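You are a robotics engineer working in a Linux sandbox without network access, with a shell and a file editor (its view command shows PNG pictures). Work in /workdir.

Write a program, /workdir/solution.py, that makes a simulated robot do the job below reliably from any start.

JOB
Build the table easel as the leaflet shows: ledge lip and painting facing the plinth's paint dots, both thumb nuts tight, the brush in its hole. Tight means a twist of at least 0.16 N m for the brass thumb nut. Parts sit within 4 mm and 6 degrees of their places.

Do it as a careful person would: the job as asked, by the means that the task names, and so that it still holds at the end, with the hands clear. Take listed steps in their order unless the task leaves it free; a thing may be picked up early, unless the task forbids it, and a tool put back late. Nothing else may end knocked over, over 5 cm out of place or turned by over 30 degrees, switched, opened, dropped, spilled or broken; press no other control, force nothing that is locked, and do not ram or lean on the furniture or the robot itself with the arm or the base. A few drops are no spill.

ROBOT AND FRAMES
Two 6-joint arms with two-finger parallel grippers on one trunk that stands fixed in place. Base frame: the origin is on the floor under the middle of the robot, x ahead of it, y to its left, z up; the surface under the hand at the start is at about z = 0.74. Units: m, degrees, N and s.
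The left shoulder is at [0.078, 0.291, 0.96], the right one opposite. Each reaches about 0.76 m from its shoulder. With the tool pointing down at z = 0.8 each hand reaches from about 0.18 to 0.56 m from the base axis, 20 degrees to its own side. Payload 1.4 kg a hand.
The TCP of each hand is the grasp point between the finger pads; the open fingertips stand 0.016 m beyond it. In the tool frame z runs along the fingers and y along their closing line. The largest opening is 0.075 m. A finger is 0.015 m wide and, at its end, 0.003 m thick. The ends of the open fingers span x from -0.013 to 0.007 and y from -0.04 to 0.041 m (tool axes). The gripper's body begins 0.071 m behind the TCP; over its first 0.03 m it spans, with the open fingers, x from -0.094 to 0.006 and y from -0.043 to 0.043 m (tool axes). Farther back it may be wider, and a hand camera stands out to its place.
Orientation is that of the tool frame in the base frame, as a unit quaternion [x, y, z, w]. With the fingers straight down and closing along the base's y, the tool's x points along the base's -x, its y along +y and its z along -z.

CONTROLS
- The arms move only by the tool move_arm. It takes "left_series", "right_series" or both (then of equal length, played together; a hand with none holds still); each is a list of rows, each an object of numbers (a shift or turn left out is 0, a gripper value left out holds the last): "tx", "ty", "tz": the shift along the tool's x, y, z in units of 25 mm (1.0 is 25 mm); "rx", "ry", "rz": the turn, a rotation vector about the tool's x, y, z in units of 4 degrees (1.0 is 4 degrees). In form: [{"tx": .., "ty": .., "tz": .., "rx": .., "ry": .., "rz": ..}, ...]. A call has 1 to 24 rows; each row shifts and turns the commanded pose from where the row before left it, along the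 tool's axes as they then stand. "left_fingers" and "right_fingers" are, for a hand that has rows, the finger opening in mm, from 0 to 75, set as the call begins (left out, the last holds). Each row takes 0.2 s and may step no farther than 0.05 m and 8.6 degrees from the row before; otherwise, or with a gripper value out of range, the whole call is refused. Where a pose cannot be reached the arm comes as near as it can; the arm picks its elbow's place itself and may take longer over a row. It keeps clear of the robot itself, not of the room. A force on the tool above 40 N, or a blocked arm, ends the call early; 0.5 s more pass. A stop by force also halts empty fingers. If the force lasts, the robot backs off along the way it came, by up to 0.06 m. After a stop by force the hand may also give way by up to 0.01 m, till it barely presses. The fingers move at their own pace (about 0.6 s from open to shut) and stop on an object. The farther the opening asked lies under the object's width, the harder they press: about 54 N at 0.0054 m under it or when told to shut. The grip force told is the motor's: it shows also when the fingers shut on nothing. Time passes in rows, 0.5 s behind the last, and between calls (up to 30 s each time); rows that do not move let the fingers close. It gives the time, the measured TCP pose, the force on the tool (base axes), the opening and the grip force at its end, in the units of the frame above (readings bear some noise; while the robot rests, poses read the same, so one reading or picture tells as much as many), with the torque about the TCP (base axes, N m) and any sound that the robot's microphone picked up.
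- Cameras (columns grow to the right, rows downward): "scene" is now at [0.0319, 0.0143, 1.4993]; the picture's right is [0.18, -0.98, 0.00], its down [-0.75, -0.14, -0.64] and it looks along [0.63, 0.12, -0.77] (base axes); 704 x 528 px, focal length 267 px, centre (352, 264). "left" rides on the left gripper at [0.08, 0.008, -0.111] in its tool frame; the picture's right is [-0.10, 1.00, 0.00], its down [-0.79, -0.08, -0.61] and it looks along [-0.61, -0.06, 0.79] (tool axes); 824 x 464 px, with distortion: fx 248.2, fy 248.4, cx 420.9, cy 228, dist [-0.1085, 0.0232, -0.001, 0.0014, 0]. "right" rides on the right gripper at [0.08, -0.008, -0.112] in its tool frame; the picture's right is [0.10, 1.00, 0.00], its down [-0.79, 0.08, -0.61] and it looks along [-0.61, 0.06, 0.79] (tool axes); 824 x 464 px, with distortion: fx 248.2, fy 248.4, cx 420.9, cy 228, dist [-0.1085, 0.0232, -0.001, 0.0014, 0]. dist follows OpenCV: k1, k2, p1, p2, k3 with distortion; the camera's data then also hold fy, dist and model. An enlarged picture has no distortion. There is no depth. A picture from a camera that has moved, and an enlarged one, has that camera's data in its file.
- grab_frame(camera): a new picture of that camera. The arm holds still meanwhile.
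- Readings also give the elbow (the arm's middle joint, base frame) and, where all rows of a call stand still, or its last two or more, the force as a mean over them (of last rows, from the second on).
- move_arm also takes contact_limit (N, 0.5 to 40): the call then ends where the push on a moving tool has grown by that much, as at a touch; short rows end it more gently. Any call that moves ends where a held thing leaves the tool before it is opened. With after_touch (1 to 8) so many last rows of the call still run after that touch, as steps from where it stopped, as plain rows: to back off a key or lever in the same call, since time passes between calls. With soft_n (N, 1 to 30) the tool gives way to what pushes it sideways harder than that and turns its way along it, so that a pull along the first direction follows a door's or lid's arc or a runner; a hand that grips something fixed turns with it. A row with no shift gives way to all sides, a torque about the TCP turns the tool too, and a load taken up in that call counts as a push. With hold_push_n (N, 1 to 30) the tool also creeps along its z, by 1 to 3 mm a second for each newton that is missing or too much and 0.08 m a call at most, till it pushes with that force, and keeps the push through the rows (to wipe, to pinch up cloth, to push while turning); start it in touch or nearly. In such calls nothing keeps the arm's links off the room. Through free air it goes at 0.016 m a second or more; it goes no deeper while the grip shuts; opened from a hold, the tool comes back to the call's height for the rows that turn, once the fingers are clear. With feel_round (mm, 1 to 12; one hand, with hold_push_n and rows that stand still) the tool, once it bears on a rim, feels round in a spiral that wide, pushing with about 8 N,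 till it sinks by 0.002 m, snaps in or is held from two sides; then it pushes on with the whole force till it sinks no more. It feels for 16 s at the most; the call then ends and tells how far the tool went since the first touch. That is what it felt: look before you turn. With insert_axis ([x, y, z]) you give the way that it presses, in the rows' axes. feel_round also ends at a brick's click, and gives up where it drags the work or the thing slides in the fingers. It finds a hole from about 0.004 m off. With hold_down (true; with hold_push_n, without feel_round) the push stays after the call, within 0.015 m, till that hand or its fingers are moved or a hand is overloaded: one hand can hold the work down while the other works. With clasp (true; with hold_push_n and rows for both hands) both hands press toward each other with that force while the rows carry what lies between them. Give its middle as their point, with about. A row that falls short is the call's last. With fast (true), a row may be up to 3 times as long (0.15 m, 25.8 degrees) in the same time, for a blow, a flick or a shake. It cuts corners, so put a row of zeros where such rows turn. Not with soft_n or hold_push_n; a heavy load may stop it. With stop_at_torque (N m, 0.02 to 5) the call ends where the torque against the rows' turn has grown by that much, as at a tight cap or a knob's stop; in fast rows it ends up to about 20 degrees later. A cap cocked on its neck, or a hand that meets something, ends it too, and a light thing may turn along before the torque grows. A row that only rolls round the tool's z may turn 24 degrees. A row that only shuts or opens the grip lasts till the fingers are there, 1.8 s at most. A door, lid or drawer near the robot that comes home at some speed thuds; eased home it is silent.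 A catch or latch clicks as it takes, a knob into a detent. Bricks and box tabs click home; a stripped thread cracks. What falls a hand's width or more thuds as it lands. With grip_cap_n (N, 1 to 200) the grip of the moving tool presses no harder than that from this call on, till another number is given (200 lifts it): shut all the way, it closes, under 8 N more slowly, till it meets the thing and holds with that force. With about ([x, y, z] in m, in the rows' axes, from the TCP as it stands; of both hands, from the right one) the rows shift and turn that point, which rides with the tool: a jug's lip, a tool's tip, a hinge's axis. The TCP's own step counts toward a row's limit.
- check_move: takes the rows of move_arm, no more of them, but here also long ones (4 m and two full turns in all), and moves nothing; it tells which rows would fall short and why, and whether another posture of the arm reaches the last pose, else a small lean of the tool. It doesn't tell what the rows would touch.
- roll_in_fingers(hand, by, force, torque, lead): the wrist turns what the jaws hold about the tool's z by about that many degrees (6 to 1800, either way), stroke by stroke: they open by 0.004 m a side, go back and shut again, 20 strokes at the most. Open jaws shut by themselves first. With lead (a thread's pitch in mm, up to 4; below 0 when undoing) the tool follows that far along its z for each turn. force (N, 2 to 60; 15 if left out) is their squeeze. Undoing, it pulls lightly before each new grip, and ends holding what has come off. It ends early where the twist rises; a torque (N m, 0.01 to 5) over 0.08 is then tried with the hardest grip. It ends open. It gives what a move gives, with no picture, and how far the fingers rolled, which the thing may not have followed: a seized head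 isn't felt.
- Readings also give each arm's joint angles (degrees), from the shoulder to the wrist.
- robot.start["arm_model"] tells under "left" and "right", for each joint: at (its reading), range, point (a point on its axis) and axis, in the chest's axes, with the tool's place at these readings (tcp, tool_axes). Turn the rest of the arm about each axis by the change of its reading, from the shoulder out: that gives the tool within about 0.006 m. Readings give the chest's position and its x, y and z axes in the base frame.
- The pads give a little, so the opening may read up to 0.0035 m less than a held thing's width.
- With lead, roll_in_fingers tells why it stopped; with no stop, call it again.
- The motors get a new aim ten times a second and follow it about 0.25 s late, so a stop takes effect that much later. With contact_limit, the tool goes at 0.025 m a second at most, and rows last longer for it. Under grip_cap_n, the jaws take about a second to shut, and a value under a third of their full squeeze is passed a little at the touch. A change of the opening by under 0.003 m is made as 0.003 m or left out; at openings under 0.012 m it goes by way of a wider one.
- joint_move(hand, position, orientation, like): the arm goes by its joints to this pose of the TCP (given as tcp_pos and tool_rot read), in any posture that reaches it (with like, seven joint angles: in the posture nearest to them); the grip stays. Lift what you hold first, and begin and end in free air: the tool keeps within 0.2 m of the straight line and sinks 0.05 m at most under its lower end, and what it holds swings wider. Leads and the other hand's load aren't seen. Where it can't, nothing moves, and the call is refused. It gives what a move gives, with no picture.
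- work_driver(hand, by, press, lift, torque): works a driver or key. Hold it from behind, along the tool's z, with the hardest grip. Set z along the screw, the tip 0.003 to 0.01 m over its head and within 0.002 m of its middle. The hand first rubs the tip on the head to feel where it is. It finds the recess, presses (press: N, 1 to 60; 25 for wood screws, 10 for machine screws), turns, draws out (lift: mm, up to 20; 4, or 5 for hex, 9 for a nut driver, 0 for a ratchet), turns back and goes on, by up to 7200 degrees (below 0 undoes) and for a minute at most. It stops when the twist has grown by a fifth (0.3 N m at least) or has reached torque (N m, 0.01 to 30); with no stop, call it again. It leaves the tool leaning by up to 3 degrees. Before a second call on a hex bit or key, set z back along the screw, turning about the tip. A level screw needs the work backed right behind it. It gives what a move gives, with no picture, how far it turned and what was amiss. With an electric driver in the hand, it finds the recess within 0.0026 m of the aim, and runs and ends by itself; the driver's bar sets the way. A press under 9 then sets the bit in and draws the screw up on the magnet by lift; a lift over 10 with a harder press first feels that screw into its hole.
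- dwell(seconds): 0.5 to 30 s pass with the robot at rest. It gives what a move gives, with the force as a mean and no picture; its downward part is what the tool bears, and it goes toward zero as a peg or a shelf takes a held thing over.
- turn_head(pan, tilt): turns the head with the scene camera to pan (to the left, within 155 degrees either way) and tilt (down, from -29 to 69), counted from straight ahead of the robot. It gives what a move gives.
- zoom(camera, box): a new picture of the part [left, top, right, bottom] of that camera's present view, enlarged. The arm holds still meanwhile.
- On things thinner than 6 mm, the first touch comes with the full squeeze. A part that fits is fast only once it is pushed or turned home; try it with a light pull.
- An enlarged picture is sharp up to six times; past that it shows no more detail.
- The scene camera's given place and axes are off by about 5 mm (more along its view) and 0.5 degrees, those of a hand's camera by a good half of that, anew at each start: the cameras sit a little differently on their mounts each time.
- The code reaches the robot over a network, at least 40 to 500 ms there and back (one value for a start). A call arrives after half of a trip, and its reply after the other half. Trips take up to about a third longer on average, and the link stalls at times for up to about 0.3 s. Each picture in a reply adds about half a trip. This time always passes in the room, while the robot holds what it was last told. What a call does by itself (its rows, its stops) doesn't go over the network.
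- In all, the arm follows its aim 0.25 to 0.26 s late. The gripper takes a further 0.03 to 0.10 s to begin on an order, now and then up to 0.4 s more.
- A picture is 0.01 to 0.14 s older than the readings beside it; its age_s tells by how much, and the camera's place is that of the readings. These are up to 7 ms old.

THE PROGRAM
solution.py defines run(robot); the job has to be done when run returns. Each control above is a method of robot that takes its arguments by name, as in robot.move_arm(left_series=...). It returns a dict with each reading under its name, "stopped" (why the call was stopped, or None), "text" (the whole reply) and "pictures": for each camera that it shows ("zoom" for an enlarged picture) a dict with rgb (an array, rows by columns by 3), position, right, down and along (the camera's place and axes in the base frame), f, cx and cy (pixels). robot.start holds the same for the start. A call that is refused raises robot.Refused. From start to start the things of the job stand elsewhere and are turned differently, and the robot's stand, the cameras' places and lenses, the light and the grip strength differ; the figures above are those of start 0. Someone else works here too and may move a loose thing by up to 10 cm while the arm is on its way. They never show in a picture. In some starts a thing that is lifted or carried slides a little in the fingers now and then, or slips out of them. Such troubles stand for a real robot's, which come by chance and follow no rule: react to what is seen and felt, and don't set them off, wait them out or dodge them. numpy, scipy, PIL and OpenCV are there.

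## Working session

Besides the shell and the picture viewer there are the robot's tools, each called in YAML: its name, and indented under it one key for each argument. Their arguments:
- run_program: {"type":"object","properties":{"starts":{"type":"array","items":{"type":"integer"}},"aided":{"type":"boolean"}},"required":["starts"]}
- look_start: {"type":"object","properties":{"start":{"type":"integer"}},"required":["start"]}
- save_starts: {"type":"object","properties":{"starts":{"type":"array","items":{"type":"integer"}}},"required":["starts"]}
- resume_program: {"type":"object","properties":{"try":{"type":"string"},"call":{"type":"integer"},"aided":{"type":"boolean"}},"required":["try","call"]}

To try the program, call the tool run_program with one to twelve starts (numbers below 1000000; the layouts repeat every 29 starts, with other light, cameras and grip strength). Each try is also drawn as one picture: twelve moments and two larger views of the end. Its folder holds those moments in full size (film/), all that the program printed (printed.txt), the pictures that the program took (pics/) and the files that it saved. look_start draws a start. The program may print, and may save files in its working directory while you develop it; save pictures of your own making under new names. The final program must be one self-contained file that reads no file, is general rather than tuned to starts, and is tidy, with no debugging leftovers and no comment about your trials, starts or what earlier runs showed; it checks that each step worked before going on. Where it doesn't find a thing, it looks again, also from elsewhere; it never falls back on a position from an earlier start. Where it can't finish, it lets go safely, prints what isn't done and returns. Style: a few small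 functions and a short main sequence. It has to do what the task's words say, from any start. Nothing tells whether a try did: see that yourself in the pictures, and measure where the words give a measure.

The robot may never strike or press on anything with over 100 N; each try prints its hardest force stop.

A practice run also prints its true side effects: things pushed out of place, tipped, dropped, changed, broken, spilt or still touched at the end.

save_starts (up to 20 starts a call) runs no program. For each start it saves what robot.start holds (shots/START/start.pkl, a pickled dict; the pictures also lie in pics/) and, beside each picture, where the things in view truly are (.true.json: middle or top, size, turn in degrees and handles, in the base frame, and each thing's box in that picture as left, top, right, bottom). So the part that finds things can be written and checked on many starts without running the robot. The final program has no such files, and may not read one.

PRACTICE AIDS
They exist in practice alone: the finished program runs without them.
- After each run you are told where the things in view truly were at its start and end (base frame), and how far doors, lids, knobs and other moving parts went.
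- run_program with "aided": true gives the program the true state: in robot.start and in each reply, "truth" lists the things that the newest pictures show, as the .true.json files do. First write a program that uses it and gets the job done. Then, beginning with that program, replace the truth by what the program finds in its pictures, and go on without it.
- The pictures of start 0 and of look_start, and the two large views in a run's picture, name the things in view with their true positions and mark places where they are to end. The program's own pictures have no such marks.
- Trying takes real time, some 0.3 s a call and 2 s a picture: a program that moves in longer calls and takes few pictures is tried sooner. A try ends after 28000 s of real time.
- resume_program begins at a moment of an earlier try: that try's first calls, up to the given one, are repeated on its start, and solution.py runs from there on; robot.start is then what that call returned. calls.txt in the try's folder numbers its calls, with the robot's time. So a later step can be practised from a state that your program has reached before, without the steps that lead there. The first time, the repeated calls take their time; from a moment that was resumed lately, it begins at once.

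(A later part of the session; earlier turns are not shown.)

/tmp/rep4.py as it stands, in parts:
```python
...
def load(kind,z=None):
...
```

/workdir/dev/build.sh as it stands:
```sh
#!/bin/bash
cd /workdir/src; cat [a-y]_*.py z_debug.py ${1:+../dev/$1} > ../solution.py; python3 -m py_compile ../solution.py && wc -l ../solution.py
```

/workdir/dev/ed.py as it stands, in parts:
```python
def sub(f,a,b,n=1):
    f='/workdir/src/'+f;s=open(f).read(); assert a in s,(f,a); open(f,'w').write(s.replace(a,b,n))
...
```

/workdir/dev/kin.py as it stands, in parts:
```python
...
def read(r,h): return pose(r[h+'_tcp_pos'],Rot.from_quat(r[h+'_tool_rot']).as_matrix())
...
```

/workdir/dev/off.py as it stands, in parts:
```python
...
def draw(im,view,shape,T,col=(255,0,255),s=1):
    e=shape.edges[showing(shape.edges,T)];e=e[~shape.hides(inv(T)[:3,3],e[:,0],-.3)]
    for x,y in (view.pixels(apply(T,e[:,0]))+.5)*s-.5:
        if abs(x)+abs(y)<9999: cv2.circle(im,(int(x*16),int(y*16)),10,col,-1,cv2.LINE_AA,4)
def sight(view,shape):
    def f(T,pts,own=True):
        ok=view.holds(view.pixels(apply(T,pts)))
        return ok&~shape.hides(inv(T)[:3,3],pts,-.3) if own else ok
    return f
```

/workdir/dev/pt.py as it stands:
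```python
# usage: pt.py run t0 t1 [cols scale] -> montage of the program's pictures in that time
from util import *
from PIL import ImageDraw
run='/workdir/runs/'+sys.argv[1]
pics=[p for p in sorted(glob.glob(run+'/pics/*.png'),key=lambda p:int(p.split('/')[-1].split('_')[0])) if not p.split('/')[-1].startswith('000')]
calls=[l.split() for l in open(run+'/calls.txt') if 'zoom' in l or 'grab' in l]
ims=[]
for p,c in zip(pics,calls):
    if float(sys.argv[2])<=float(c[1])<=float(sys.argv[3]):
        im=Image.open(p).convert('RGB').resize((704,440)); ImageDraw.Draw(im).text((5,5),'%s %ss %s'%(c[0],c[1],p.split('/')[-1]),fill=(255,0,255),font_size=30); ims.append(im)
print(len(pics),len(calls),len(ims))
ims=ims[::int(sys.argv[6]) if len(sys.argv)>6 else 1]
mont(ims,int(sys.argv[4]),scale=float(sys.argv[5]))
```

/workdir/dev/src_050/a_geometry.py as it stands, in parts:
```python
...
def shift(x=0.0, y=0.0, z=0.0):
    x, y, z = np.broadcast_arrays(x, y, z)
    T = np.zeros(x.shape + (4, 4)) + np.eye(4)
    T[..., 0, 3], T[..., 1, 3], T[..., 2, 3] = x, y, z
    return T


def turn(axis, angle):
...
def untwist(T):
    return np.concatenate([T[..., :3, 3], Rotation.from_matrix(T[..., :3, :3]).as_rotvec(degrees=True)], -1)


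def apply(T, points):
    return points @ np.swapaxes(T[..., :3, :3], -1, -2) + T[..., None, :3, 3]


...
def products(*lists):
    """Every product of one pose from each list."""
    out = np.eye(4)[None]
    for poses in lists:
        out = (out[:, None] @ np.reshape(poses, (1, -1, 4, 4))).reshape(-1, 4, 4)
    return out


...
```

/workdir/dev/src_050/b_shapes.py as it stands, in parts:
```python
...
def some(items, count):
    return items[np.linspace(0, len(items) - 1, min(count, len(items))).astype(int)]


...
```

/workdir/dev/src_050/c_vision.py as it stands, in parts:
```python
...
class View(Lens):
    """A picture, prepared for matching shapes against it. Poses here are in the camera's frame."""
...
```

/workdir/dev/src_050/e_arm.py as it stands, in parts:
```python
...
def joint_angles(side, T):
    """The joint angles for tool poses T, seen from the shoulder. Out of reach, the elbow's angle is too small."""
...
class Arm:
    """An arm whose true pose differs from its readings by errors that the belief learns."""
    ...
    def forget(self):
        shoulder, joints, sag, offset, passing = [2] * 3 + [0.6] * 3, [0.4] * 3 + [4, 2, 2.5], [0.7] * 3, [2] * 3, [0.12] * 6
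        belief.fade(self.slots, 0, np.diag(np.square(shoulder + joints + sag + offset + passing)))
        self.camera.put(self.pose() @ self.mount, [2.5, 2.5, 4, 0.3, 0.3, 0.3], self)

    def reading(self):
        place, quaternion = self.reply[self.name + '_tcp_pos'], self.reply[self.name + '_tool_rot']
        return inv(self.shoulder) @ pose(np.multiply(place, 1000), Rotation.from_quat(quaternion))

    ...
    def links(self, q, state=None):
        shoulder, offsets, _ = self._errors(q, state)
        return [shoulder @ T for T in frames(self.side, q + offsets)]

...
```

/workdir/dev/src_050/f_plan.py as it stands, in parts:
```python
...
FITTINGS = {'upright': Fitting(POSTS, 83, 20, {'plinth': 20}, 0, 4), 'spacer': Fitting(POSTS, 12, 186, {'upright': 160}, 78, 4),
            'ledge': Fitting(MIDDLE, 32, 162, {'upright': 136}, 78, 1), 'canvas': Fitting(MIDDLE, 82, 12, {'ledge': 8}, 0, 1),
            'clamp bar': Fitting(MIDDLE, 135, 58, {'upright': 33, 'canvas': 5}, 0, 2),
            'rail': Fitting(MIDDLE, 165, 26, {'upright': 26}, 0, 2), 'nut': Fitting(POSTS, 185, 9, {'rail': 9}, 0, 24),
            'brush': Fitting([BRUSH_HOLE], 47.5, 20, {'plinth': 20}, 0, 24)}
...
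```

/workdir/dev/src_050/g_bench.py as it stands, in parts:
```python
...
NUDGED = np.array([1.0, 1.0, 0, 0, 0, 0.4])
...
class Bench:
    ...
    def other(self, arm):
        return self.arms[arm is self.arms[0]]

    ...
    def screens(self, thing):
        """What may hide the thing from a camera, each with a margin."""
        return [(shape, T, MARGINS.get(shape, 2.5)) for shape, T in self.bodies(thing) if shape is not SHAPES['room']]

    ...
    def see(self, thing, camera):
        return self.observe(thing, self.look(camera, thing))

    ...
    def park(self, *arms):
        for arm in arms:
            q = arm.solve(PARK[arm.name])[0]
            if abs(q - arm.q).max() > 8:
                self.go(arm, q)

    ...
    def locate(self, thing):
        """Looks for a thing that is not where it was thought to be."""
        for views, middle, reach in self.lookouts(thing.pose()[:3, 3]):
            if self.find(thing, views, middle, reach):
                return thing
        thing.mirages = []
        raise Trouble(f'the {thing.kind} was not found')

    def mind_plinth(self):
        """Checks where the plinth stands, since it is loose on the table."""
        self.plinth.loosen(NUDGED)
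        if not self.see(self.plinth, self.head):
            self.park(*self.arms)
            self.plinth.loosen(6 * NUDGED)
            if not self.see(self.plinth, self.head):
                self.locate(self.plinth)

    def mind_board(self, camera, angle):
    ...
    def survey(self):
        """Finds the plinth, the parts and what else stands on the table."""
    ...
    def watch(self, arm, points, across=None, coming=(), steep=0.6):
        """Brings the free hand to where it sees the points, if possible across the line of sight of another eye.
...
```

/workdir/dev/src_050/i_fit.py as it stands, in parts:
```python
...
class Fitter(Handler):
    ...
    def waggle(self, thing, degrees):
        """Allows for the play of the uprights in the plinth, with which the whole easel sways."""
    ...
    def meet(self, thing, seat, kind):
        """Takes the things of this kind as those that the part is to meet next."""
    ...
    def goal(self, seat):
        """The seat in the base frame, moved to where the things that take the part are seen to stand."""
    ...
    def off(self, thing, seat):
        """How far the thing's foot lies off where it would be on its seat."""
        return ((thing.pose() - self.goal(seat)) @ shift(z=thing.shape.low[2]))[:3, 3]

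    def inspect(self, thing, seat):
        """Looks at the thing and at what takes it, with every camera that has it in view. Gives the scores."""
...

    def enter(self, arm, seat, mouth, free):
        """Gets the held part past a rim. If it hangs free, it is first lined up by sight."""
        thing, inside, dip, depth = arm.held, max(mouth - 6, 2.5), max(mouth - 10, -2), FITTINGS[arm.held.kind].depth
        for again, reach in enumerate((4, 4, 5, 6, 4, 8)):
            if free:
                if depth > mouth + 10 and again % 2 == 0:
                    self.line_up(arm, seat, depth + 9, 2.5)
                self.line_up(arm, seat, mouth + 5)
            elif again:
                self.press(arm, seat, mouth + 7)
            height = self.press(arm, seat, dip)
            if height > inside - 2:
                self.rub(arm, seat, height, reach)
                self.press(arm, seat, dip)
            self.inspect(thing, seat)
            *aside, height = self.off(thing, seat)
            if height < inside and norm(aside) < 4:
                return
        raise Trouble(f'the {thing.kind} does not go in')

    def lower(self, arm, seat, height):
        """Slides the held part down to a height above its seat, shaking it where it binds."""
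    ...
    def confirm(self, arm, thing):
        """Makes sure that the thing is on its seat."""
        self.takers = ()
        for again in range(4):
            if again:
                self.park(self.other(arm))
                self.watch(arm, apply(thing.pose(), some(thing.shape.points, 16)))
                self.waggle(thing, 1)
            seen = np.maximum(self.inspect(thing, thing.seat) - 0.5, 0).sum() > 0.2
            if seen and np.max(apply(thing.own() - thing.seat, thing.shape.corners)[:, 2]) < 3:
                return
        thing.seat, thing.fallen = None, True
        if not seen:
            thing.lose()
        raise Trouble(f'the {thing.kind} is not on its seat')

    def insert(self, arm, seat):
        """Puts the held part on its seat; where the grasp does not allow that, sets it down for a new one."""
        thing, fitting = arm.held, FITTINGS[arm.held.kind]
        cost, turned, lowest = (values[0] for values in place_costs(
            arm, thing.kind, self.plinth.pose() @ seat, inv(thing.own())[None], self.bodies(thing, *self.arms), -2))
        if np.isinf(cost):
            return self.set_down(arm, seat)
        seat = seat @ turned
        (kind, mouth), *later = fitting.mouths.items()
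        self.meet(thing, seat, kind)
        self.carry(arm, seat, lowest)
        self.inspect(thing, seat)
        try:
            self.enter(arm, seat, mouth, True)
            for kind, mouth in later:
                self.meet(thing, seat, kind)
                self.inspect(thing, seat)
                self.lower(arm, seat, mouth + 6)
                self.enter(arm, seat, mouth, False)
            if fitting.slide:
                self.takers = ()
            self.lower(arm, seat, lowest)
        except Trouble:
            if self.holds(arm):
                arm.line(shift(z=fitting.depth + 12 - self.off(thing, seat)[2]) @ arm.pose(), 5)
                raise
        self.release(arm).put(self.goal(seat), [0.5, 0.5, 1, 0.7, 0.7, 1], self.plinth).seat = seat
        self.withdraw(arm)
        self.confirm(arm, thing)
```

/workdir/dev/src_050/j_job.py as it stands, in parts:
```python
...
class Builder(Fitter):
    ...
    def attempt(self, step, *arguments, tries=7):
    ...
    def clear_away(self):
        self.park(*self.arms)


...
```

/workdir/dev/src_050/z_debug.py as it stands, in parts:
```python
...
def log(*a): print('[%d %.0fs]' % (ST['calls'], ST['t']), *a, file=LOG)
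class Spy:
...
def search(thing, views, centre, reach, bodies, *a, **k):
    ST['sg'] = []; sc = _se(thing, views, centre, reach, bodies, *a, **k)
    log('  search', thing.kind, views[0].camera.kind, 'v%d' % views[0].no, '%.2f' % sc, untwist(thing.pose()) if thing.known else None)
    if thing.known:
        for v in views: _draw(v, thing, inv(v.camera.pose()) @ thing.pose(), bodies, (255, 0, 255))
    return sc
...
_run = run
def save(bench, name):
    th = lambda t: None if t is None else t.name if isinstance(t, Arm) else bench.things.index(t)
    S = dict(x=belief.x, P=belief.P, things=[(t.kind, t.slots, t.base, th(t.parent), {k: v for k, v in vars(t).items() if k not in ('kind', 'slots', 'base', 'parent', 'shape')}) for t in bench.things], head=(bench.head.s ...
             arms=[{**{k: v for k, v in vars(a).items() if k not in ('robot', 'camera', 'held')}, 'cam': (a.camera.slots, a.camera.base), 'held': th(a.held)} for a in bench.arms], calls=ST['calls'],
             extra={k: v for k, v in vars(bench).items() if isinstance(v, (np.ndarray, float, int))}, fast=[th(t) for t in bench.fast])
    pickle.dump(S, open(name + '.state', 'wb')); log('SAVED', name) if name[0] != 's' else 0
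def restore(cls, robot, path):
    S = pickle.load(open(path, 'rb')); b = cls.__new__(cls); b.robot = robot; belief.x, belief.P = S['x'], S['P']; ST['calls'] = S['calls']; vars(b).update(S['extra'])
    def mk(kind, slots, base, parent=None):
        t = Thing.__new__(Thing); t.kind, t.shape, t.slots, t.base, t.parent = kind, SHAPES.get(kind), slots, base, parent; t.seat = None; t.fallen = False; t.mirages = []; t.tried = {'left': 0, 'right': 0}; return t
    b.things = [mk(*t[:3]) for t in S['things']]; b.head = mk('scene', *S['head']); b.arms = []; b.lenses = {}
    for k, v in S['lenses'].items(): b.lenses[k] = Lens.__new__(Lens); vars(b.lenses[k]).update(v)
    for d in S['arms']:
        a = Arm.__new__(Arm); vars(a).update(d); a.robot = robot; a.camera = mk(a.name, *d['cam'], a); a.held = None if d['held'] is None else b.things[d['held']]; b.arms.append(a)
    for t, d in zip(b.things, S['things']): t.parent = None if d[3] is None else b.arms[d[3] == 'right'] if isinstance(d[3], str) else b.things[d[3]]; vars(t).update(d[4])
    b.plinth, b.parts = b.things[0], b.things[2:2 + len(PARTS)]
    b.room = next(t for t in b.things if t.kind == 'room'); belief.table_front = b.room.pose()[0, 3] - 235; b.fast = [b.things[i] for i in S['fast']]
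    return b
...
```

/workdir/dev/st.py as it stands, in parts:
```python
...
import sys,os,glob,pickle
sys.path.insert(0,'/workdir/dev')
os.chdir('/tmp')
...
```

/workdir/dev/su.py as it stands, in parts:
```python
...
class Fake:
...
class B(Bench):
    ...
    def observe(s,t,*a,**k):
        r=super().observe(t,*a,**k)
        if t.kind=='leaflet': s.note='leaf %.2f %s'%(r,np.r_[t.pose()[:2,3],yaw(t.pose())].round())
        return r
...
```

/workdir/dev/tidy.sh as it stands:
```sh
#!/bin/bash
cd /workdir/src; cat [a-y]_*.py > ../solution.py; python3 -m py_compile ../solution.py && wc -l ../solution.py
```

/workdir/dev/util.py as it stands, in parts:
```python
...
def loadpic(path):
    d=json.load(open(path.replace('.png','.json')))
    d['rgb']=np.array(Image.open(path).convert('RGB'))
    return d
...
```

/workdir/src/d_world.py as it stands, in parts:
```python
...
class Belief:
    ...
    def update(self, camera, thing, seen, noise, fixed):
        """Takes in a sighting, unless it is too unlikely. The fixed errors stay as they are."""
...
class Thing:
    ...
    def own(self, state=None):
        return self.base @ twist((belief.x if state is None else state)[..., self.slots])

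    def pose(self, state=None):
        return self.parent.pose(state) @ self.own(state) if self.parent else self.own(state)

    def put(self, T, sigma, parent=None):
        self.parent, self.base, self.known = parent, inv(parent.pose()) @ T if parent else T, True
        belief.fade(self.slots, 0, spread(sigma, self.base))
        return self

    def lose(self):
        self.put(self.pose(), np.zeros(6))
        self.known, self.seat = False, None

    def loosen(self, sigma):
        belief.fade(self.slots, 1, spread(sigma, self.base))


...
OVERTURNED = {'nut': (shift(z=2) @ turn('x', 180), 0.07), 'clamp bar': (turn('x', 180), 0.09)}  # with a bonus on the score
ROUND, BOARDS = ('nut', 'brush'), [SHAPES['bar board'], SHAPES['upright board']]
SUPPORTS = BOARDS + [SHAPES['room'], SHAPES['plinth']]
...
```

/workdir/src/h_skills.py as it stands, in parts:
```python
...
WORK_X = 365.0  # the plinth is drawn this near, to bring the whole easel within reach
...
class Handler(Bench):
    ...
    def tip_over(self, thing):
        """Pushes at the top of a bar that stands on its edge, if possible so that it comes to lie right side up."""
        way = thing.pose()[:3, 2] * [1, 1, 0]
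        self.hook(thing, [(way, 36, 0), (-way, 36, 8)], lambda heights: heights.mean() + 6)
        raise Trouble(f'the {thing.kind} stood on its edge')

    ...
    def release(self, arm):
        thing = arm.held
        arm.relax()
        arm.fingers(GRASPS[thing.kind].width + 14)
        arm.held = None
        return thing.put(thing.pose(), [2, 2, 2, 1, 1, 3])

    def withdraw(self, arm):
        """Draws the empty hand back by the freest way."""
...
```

```bash
cd /workdir/src; export OMP_NUM_THREADS=1 OPENBLAS_NUM_THREADS=1; python3 - <<'E'
import sys; sys.path.insert(0,'/workdir/dev')
from ed import *
sub('g_bench.py','''    def mind_plinth(self):
        """Checks where the plinth stands, since it is loose on the table."""
        self.plinth.loosen(NUDGED)
        if not self.see(self.plinth, self.head):
            self.park(*self.arms)
            self.plinth.loosen(6 * NUDGED)
            if not self.see(self.plinth, self.head):
                self.locate(self.plinth)
''','''    def spot_plinth(self, pushed):
        """Looks, without moving an arm, for the plinth that may have been pushed by about so many mm."""
        self.plinth.loosen(pushed * NUDGED)
        return self.see(self.plinth, self.head)

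    def mind_plinth(self, pushed=1):
        """Makes sure of where the plinth stands, since it is loose on the table."""
        if not self.spot_plinth(pushed):
            self.park(*self.arms)
            if not self.spot_plinth(6):
                self.locate(self.plinth)
''')
sub('i_fit.py','''    def enter(self, arm, seat, mouth, free):
        """Gets the held part past a rim. If it hangs free, it is first lined up by sight."""
        thing, inside, dip, depth = arm.held, max(mouth - 6, 2.5), max(mouth - 10, -2), FITTINGS[arm.held.kind].depth
        for again, reach in enumerate((4, 4, 5, 6, 4, 8)):
            if free:
''','''    def enter(self, arm, seat, kind, free):
        """Gets the held part past the rim of things of this kind. If it hangs free, it is first lined up by sight."""
        thing, mouth, depth = arm.held, FITTINGS[arm.held.kind].mouths[kind], FITTINGS[arm.held.kind].depth
        inside, dip = max(mouth - 6, 2.5), max(mouth - 10, -2)
        for again, reach in enumerate((4, 4, 5, 6, 4, 8)):
            if free:
                if again in (2, 4) and self.spot_plinth(5):
                    self.meet(thing, seat, kind)
                    self.inspect(thing, seat)
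''')
sub('i_fit.py','''        self.takers = ()
        for again in range(4):
            if again:
                self.park(self.other(arm))
                self.watch(arm, apply(thing.pose(), some(thing.shape.points, 16)))
                self.waggle(thing, 1)
''','''        self.takers, expected = (), thing.own()
        for again in range(4):
            if again:
                self.park(self.other(arm))
                self.mind_plinth(2 * again)
                self.watch(arm, apply(thing.pose(), some(thing.shape.points, 16)))
                self.waggle(thing.put(self.plinth.pose() @ expected, [1, 1, 1.5, 0.7, 0.7, 1], self.plinth), 1)
''')
sub('i_fit.py','''    def insert(self, arm, seat):
        """Puts the held part on its seat; where the grasp does not allow that, sets it down for a new one."""
        thing, fitting = arm.held, FITTINGS[arm.held.kind]
''','''    def leave_on(self, arm, seat):
        thing = self.release(arm)
        thing.put(self.goal(seat), [0.5, 0.5, 1, 0.7, 0.7, 1], self.plinth).seat = seat
        self.withdraw(arm)
        self.confirm(arm, thing)

    def insert(self, arm, seat):
        """Puts the held part on its seat; where the grasp does not allow that, sets it down for a new one."""
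        thing, fitting, self.takers = arm.held, FITTINGS[arm.held.kind], ()
        for below in products(fitting.seats, fitting.turns):
            miss = untwist(inv(self.goal(below)) @ thing.pose())
            if norm(miss[:2]) < 8 and 20 < miss[2] < fitting.depth and norm(miss[3:]) < 20:  # it is on the uprights already
                with contextlib.suppress(Trouble):
                    self.lower(arm, below, 0)
                return self.leave_on(arm, below)
''')
sub('i_fit.py',"""        (kind, mouth), *later = fitting.mouths.items()
        self.meet(thing, seat, kind)""","""        first, *later = fitting.mouths
        self.meet(thing, seat, first)""")
sub('i_fit.py',"""            self.enter(arm, seat, mouth, True)
            for kind, mouth in later:""","""            self.enter(arm, seat, first, True)
            for kind in later:""")
sub('i_fit.py',"""                self.lower(arm, seat, mouth + 6)
                self.enter(arm, seat, mouth, False)""","""                self.lower(arm, seat, fitting.mouths[kind] + 6)
                self.enter(arm, seat, kind, False)""")
sub('i_fit.py',"""        self.release(arm).put(self.goal(seat), [0.5, 0.5, 1, 0.7, 0.7, 1], self.plinth).seat = seat
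        self.withdraw(arm)
        self.confirm(arm, thing)

""" if False else """                raise
        self.release(arm).put(self.goal(seat), [0.5, 0.5, 1, 0.7, 0.7, 1], self.plinth).seat = seat
        self.withdraw(arm)
        self.confirm(arm, thing)
""","""                raise
        self.leave_on(arm, seat)
""")
E
cd ../dev; awk '$2>595 && $2<650' ../runs/050_start314/calls.txt | awk '{printf "%s:%s%s ",$1,$2,substr($4,1,1)}'; echo; python3 pt.py 050_start314 580 635 5 0.4 1; cp /tmp/m.png /tmp/m1.png; cat mock.py | head -60
```

```text
336:595.1m 337:595.2z 338:595.6z 339:598.4m 340:599.4m 341:600.9m 342:601.1g 343:602.0z 344:606.2m 345:606.4z 346:607.3z 347:607.5z 348:607.8z 349:608.1z 350:612.6m 351:612.7g 352:613.5z 353:617.4m 354:617.5g 355:621.1m 356:621.2g 357:625.4m 358:625.5g 359:629.6m 360:629.8g 361:633.1m 362:633.3g 363:634.1z 364:639.6m 365:639.8g 366:646.0m 367:646.1g 
285 285 19
from p1 import *
import off,traceback
class Mock:
    class Refused(Exception): pass
    def __init__(s,S): s.start=S;s.t=0;s.w={'left':75,'right':75};s.turned=0
    def move_arm(s,**k):
        name='left' if 'left_series' in k else 'right';arm=s.job.arms[name=='right'];T=arm.aim;rows=k[name+'_series'];assert 0<len(rows)<=24
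        y0=yaw(T@turn('y',180))
        for r in rows: T=T@twist(np.array([r.get(a,0) for a in ('tx','ty','tz','rx','ry','rz')])*([25]*3+[4]*3))
        s.t+=.2*len(rows)+.9;q=joint_angles(arm.side,T);q=q-LAG*np.tanh((q-arm.q)/2)*0;T=arm.shoulder@T
        f=k.get(name+'_fingers')
        if f==0 and sys._getframe(3).f_code.co_name!='fetch':
            t=min([t for t in s.job.parts if t.known],key=lambda t:t.shape.distance(apply(inv(t.pose()),(T@shift(z=8))[None,:3,3]))[0]);f=GRASPS[t.kind].width
        if f is not None: s.w[name]=f
        if s.w[name]==28 and not arm.held: s.turned+=(y0-yaw(T@turn('y',180))+90)%360-90
        return {'stopped':None,name+'_joint angles':list(np.insert(q,2,0)),name+'_tcp_pos':T[:3,3]/1000,name+'_tool_rot':Rotation.from_matrix(T[:3,:3]).as_quat(),name+'_width':s.w[name]/1000,name+'_grip_force':0,name+'_moment':[0,0,.06+max(0,s.turned-600)*.0075]}
off.LAG[:]=0;off.STIFFNESS[:]=1e9
class B(Builder):
    def look(s,*a,**k): return None
    def observe(s,*a,**k): return 0.9
    def calibrate(s,a): belief.x[a.slots[9]]=float(os.environ.get('O4',0))
    def locate(s,t):
        if not hasattr(t,'real'): t.real=shift(450,s.plinth.pose()[1,3]-170,750)
        s.out('?'+t.kind);return t.put(t.real,np.zeros(6))
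    def survey(s):
        s.park(*s.arms);belief.table_front=[T for k,T in s.W if k=='plinth'][0][0,3]-235
        for k,T in s.W:
            t=next((t for t in [s.plinth,s.room]+s.parts if t.kind==k and not t.known),None) or Thing(k)
            if k!='deck': t.put(T,np.zeros(6));t.real=T
            if t not in s.things and k!='deck': s.things.append(t)
    def out(s,x): s.line+=' '+x
    def pick(s,t,seat=None,d=True):
        c,a,g=s.choose(t,seat);s.out('%s:%s%.1f'%(t.kind[:2],a.name[0].upper(),c));return super().pick(t,seat)
    def set_down(s,a,*b,**k):
        t=a.held;super().set_down(a,*b,**k);t.real=t.pose();s.out('down(%d,%d)'%tuple(t.pose()[:2,3]))
    def fetch(s,t):
        a=[x.aim for x in s.arms];r=off.Arm.line;L=[]
        def ln(self,T,*a,**k): L.append((self.pose()[:3,3],T[:3,3]));return r(self,T,*a,**k)
        off.Arm.line=ln
        try: super().fetch(t)
        finally:
            off.Arm.line=r
            if len(L)>1: d=L[-2][1]-L[-2][0];t.real=shift(*d[:2]*(1-8/norm(d)))@t.real;s.out('fetch(%d,%d)'%tuple(d[:2]))
    def watch(s,*a,**k):
        r=super().watch(*a,**k)
        if not r: s.out('NOWATCH')
        return r
    def plan_strokes(s,c):
        r=super().plan_strokes(c);s.robot.turned=0;s.out('[%s %d %d]'%(r[0].name[0],r[1],np.ptp(r[2])));return r
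    def attempt(s,step,*a,tries=7):
        def st(*a):
            try: return step(*a)
            except Trouble as e: s.out('<%s>'%e);raise
        return super().attempt(st,*a,tries=4)
for n in map(int,sys.argv[1:]):
    S,W=layout(n);belief.__init__();r=Mock(S);t0=time.process_time()
    def mk(robot):
        j=r.job=B(robot);j.W=W;j.line='';return j
    off.Builder=mk
    try: off.run(r)
```

View /tmp/m1.png

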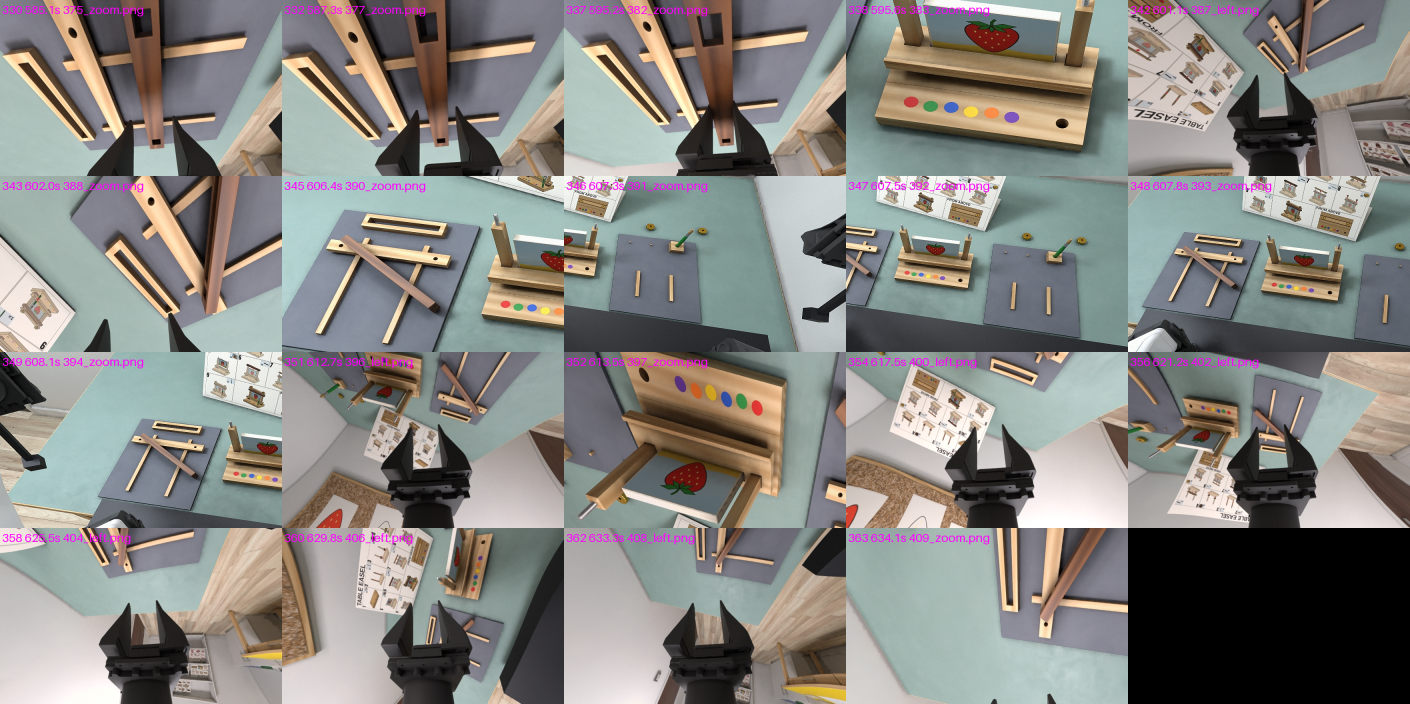

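```bash
cd /workdir/dev; export OMP_NUM_THREADS=1 OPENBLAS_NUM_THREADS=1; cat > t314.py <<'E'
import sys; sys.argv=sys.argv[:1]
exec(open('su.py').read().split('bad=0')[0])
run='/workdir/runs/050_start314'
b=B(Fake(run,314)); b.survey()
print([(t.kind,t.known) for t in b.things])
V=lambda n:View(loadpic(glob.glob(run+'/pics/%03d_*.png'%n)[0]),b.head)
b.plinth.put(shift(WORK_X,b.plinth.pose()[1,3],766),[10,10,0,0,0,4])
for k in ('upright','spacer','ledge','canvas'):
    for t,s in zip([t for t in b.parts if t.kind==k],FITTINGS[k].seats): t.put(b.plinth.pose()@s,[.5]*6,b.plinth).seat=s
print('plinth',b.observe(b.plinth,V(383),.5,20),untwist(b.plinth.pose()))
board=next(t for t in b.things if t.kind=='bar board'); rail=b.parts[4]; bar=b.parts[2]
bar.lose(); bar.fallen=True
for t in (board,rail): t.loosen(6*NUDGED); print(t.kind,b.observe(t,V(390),.4,10),untwist(t.pose()))
for n in (390,393,394,390):
    bar.lose(); t0=time.time(); v=V(n)
    s=search(bar,[v],(380,380),170 if n==390 else 620,b.screens(bar),.5); print(n,'%.2f'%s,bar.pose()[:3,3],bar.pose()[:3,2],'%.1fs'%(time.time()-t0))
im=loadpic(glob.glob(run+'/pics/390_*.png')[0])['rgb'].copy(); draw(im,v,bar.shape,inv(b.head.pose())@bar.pose()); Image.fromarray(im).save('/tmp/m1.png')
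class H(Handler):
    def park(s,*a): pass
    def go(s,arm,q):
        T=arm.links(q)[-1]; print(arm.name,q,T[:3,3],'z',T[:3,2],'y',T[:3,1]); raise SystemExit
h=H.__new__(H); vars(h).update(vars(b)); off.Arm.fingers=lambda *a:None
src=open('../src/z_debug.py').read(); ST=dict(calls=344); log=print
exec(src[src.index('def save('):src.index('def restore(')]); b.fast=()
keep=bar.pose(); bar.lose(); bar.base=shift(380,380,800)
for a in b.arms: a.reply={}
save(b,'/workdir/dev/s12'); bar.put(keep,[1]*6)
h.tip_over(bar)
E
time python3 t314.py
```

```text
[('plinth', True), ('deck', True), ('canvas', True), ('brush', True), ('clamp bar', True), ('ledge', True), ('rail', True), ('upright', True), ('upright', True), ('spacer', True), ('spacer', True), ('nut', True), ('nut', True), ('room', True), ('bar board', True), ('upright board', True), ('leaflet', True)]
plinth 0.9344421181124316 [374.97  94.79 766.     0.     0.     0.21]
bar board 0.7772499142055624 [485.41 395.56 740.     0.     0.     0.12]
rail 0.9098547790483335 [411.12 397.09 760.37   0.08   0.36  -0.5 ]
390 0.62 [359.84 375.3  781.15] [ 0.84 -0.52  0.13] 1.2s
393 0.71 [347.2  351.35 772.25] [ 0.84 -0.52  0.18] 1.1s
394 0.80 [355.12 369.34 782.44] [ 0.85 -0.52  0.1 ] 1.0s
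390 0.69 [362.04 377.94 781.11] [-0.84  0.52 -0.14] 1.1s
SAVED /workdir/dev/s12
left [-22.51  20.95 113.33  45.73  90.    37.49] [344.41 388.9  838.08] z [-0. -0. -1.] y [-0.87  0.5   0.  ]
real	0m35.623s
user	0m33.809s
sys	0m0.218s
```

View /tmp/m1.png

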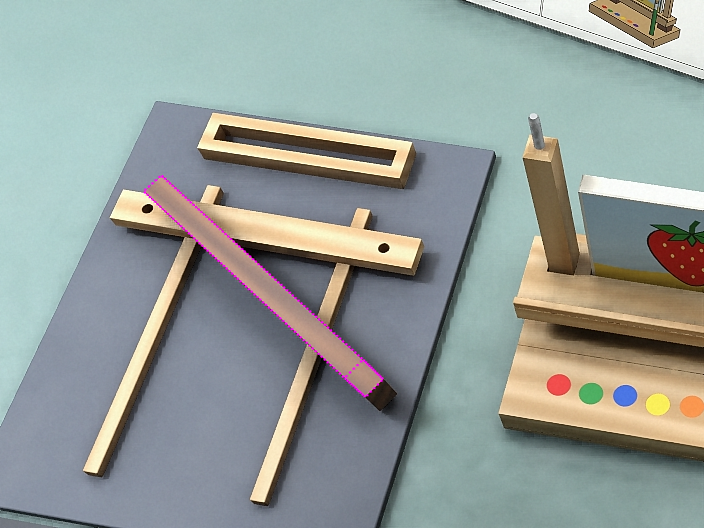

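```bash
cd /workdir/dev; cat > e5.py <<'E'
def run(robot):
    robot = Spy(robot); ST['limit'] = 1500
    job = restore(Builder, robot, '/workdir/dev/s12.state')
    class R: start = pickle.load(open('/workdir/shots/24/start.pkl', 'rb'))
    for a in job.arms:
        a.mount = Arm(R, a.name).mount; a.reply = robot.start; a.aim = a.reading(); a.q = joint_angles(a.side, a.aim); a.forget()
    try:
        for a in job.arms: job.attempt(job.calibrate, a)
        job.attempt(job.fit, 'clamp bar')
        bar = job.parts[2]
        log('TEST confirm'); job.plinth.base = job.plinth.base @ shift(11, 9) @ turn('z', 7)
        job.attempt(job.confirm, job.arms[0], bar, tries=1)
        log('TEST threaded'); bar.seat = None; bar.fallen = False; bar.put(bar.pose(), [1] * 6)
        job.attempt(job.fit, 'clamp bar')
        job.clear_away()
    except Exception: log(traceback.format_exc()); print('EXC')
E
./build.sh e5.py
```

```text
2131 ../solution.py
```

resume_program:
  try: "050_start314"
  call: 344

```text
start 314: the program ran to its end; ended at 608 s after 2 calls; force stops 0; side effects: none; picture: runs/051_start314/film.png
truly, at the start (base frame, m): easel upright middle [0.275, -0.208, 0.764], turned -85.0 degrees; square spacer middle [0.249, -0.058, 0.756], turned -139.0 degrees; easel upright middle [0.335, -0.208, 0.764], turned -85.0 degrees; square spacer middle [0.39, -0.212, 0.76], turned 77.0 degrees; easel ledge middle [0.259, 0.395, 0.766], turned -90.0 degrees; painted canvas middle [0.486, 0.395, 0.798], turned -90.0 degrees; grooved clamp bar middle [0.34, 0.395, 0.764], turned -90.0 degrees; top rail middle [0.41, 0.395, 0.761], turned -90.0 degrees; chubby brush middle [0.475, -0.265, 0.815], turned -90.0 degrees; brass thumb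 nut middle [0.576, -0.359, 0.747], turned 125.0 degrees; brass thumb nut middle [0.566, -0.181, 0.747], turned 131.0 degrees; easel plinth middle [0.375, 0.095, 0.753], turned -90.0 degrees; ledge board middle [0.355, 0.395, 0.751], turned -90.0 degrees; upright board middle [0.355, -0.205, 0.755], turned -90.0 degrees
truly, at the end (base frame, m): easel upright middle [0.4, 0.01, 0.849], turned 0.0 degrees; square spacer middle [0.4, 0.18, 0.778], turned 0.0 degrees; easel upright middle [0.4, 0.18, 0.849], turned 0.0 degrees; square spacer middle [0.4, 0.01, 0.778], turned 180.0 degrees; easel ledge middle [0.389, 0.095, 0.8], turned -90.0 degrees; painted canvas middle [0.399, 0.095, 0.848], turned -90.0 degrees; grooved clamp bar middle [0.359, 0.372, 0.776], turned -121.0 degrees; top rail middle [0.412, 0.397, 0.761], turned -91.0 degrees; chubby brush middle [0.475, -0.265, 0.815], turned -90.0 degrees; brass thumb nut middle [0.576, -0.359, 0.747], turned 125.0 degrees; brass thumb nut middle [0.566, -0.181, 0.747], turned 131.0 degrees; ledge board middle [0.355, 0.395, 0.751], turned -90.0 degrees; upright board middle [0.355, -0.205, 0.755], turned -90.0 degrees
EXC
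```

```bash
cd /workdir/dev; ./tidy.sh; ls ../runs | tail -2; cut -c1-190 ../runs/051*/log.txt | grep -v "settle\|obs plinth left\|obs plinth right" | head -150
```

```text
1968 ../solution.py
050_start318
051_start314
[344 0s] STEP 0 g [] cpu 1
[345 0s]   obs plinth scene v1 OK 0.92 [0.1 0.3 -0.0 -0.1 0.1 0.1] -> [375.0 94.5 766.0]
[346 608s] Traceback (most recent call last):
  File "solution.py", line 2123, in run
    for a in job.arms: job.attempt(job.calibrate, a)
                       ~~~~~~~~~~~^^^^^^^^^^^^^^^^^^
  File "solution.py", line 2070, in _a
    return _at(self, step, *a, **k)
  File "solution.py", line 1937, in attempt
    return step(*arguments)
  File "solution.py", line 2047, in g
    r = f(self, *a, **k)
  File "solution.py", line 1306, in calibrate
    self.go(arm, joints)
    ~~~~~~~^^^^^^^^^^^^^
  File "solution.py", line 1152, in go
    arm.travel(route(arm, q, self.bodies(arm, arm.held)), 24 if arm.held else 36)
    ~~~~~~~~~~^^^^^^^^^^^^^^^^^^^^^^^^^^^^^^^^^^^^^^^^^^^^^^^^^^^^^^^^^^^^^^^^^^^
  File "solution.py", line 2105, in _drop
    dice = ST.setdefault('dice', np.random.default_rng(int(abs(self.robot.start['left_tcp_pos'][1]) * 1e4) + int(self.robot.start['pictures']['scene']['rgb'].sum()) % 1000))
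                                                                                                                 ~~~~~~~~~~~~~~~~~~~~~~~~~~~~^^^^^^^^^
KeyError: 'scene'
```

```bash
cd /workdir/dev; sed -i '1i Arm.travel = _tv' e5.py; ./build.sh e5.py
```

```text
2132 ../solution.py
```

resume_program:
  try: "050_start314"
  call: 344

```text
start 314: the program ran to its end; ended at 927 s after 187 calls; force stops 0; side effects: none; picture: runs/052_start314/film.png
truly, at the start (base frame, m): easel upright middle [0.275, -0.208, 0.764], turned -85.0 degrees; square spacer middle [0.249, -0.058, 0.756], turned -139.0 degrees; easel upright middle [0.335, -0.208, 0.764], turned -85.0 degrees; square spacer middle [0.39, -0.212, 0.76], turned 77.0 degrees; easel ledge middle [0.259, 0.395, 0.766], turned -90.0 degrees; painted canvas middle [0.486, 0.395, 0.798], turned -90.0 degrees; grooved clamp bar middle [0.34, 0.395, 0.764], turned -90.0 degrees; top rail middle [0.41, 0.395, 0.761], turned -90.0 degrees; chubby brush middle [0.475, -0.265, 0.815], turned -90.0 degrees; brass thumb nut middle [0.576, -0.359, 0.747], turned 125.0 degrees; brass thumb nut middle [0.566, -0.181, 0.747], turned 131.0 degrees; easel plinth middle [0.375, 0.095, 0.753], turned -90.0 degrees; ledge board middle [0.355, 0.395, 0.751], turned -90.0 degrees; upright board middle [0.355, -0.205, 0.755], turned -90.0 degrees
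truly, at the end (base frame, m): easel upright middle [0.4, 0.01, 0.849], turned 0.0 degrees; square spacer middle [0.4, 0.18, 0.778], turned 0.0 degrees; easel upright middle [0.4, 0.18, 0.849], turned 0.0 degrees; easel ledge middle [0.389, 0.096, 0.8], turned -90.0 degrees; painted canvas middle [0.4, 0.096, 0.848], turned -90.0 degrees; grooved clamp bar middle [0.4, 0.095, 0.901], turned 90.0 degrees; top rail middle [0.411, 0.397, 0.761], turned -91.0 degrees; chubby brush middle [0.475, -0.265, 0.815], turned -90.0 degrees; brass thumb nut middle [0.576, -0.359, 0.747], turned 125.0 degrees; brass thumb nut middle [0.566, -0.181, 0.747], turned 131.0 degrees; ledge board middle [0.355, 0.395, 0.751], turned -90.0 degrees; upright board middle [0.355, -0.205, 0.755], turned -90.0 degrees
Setback: the clamp bar stood on its edge.
```

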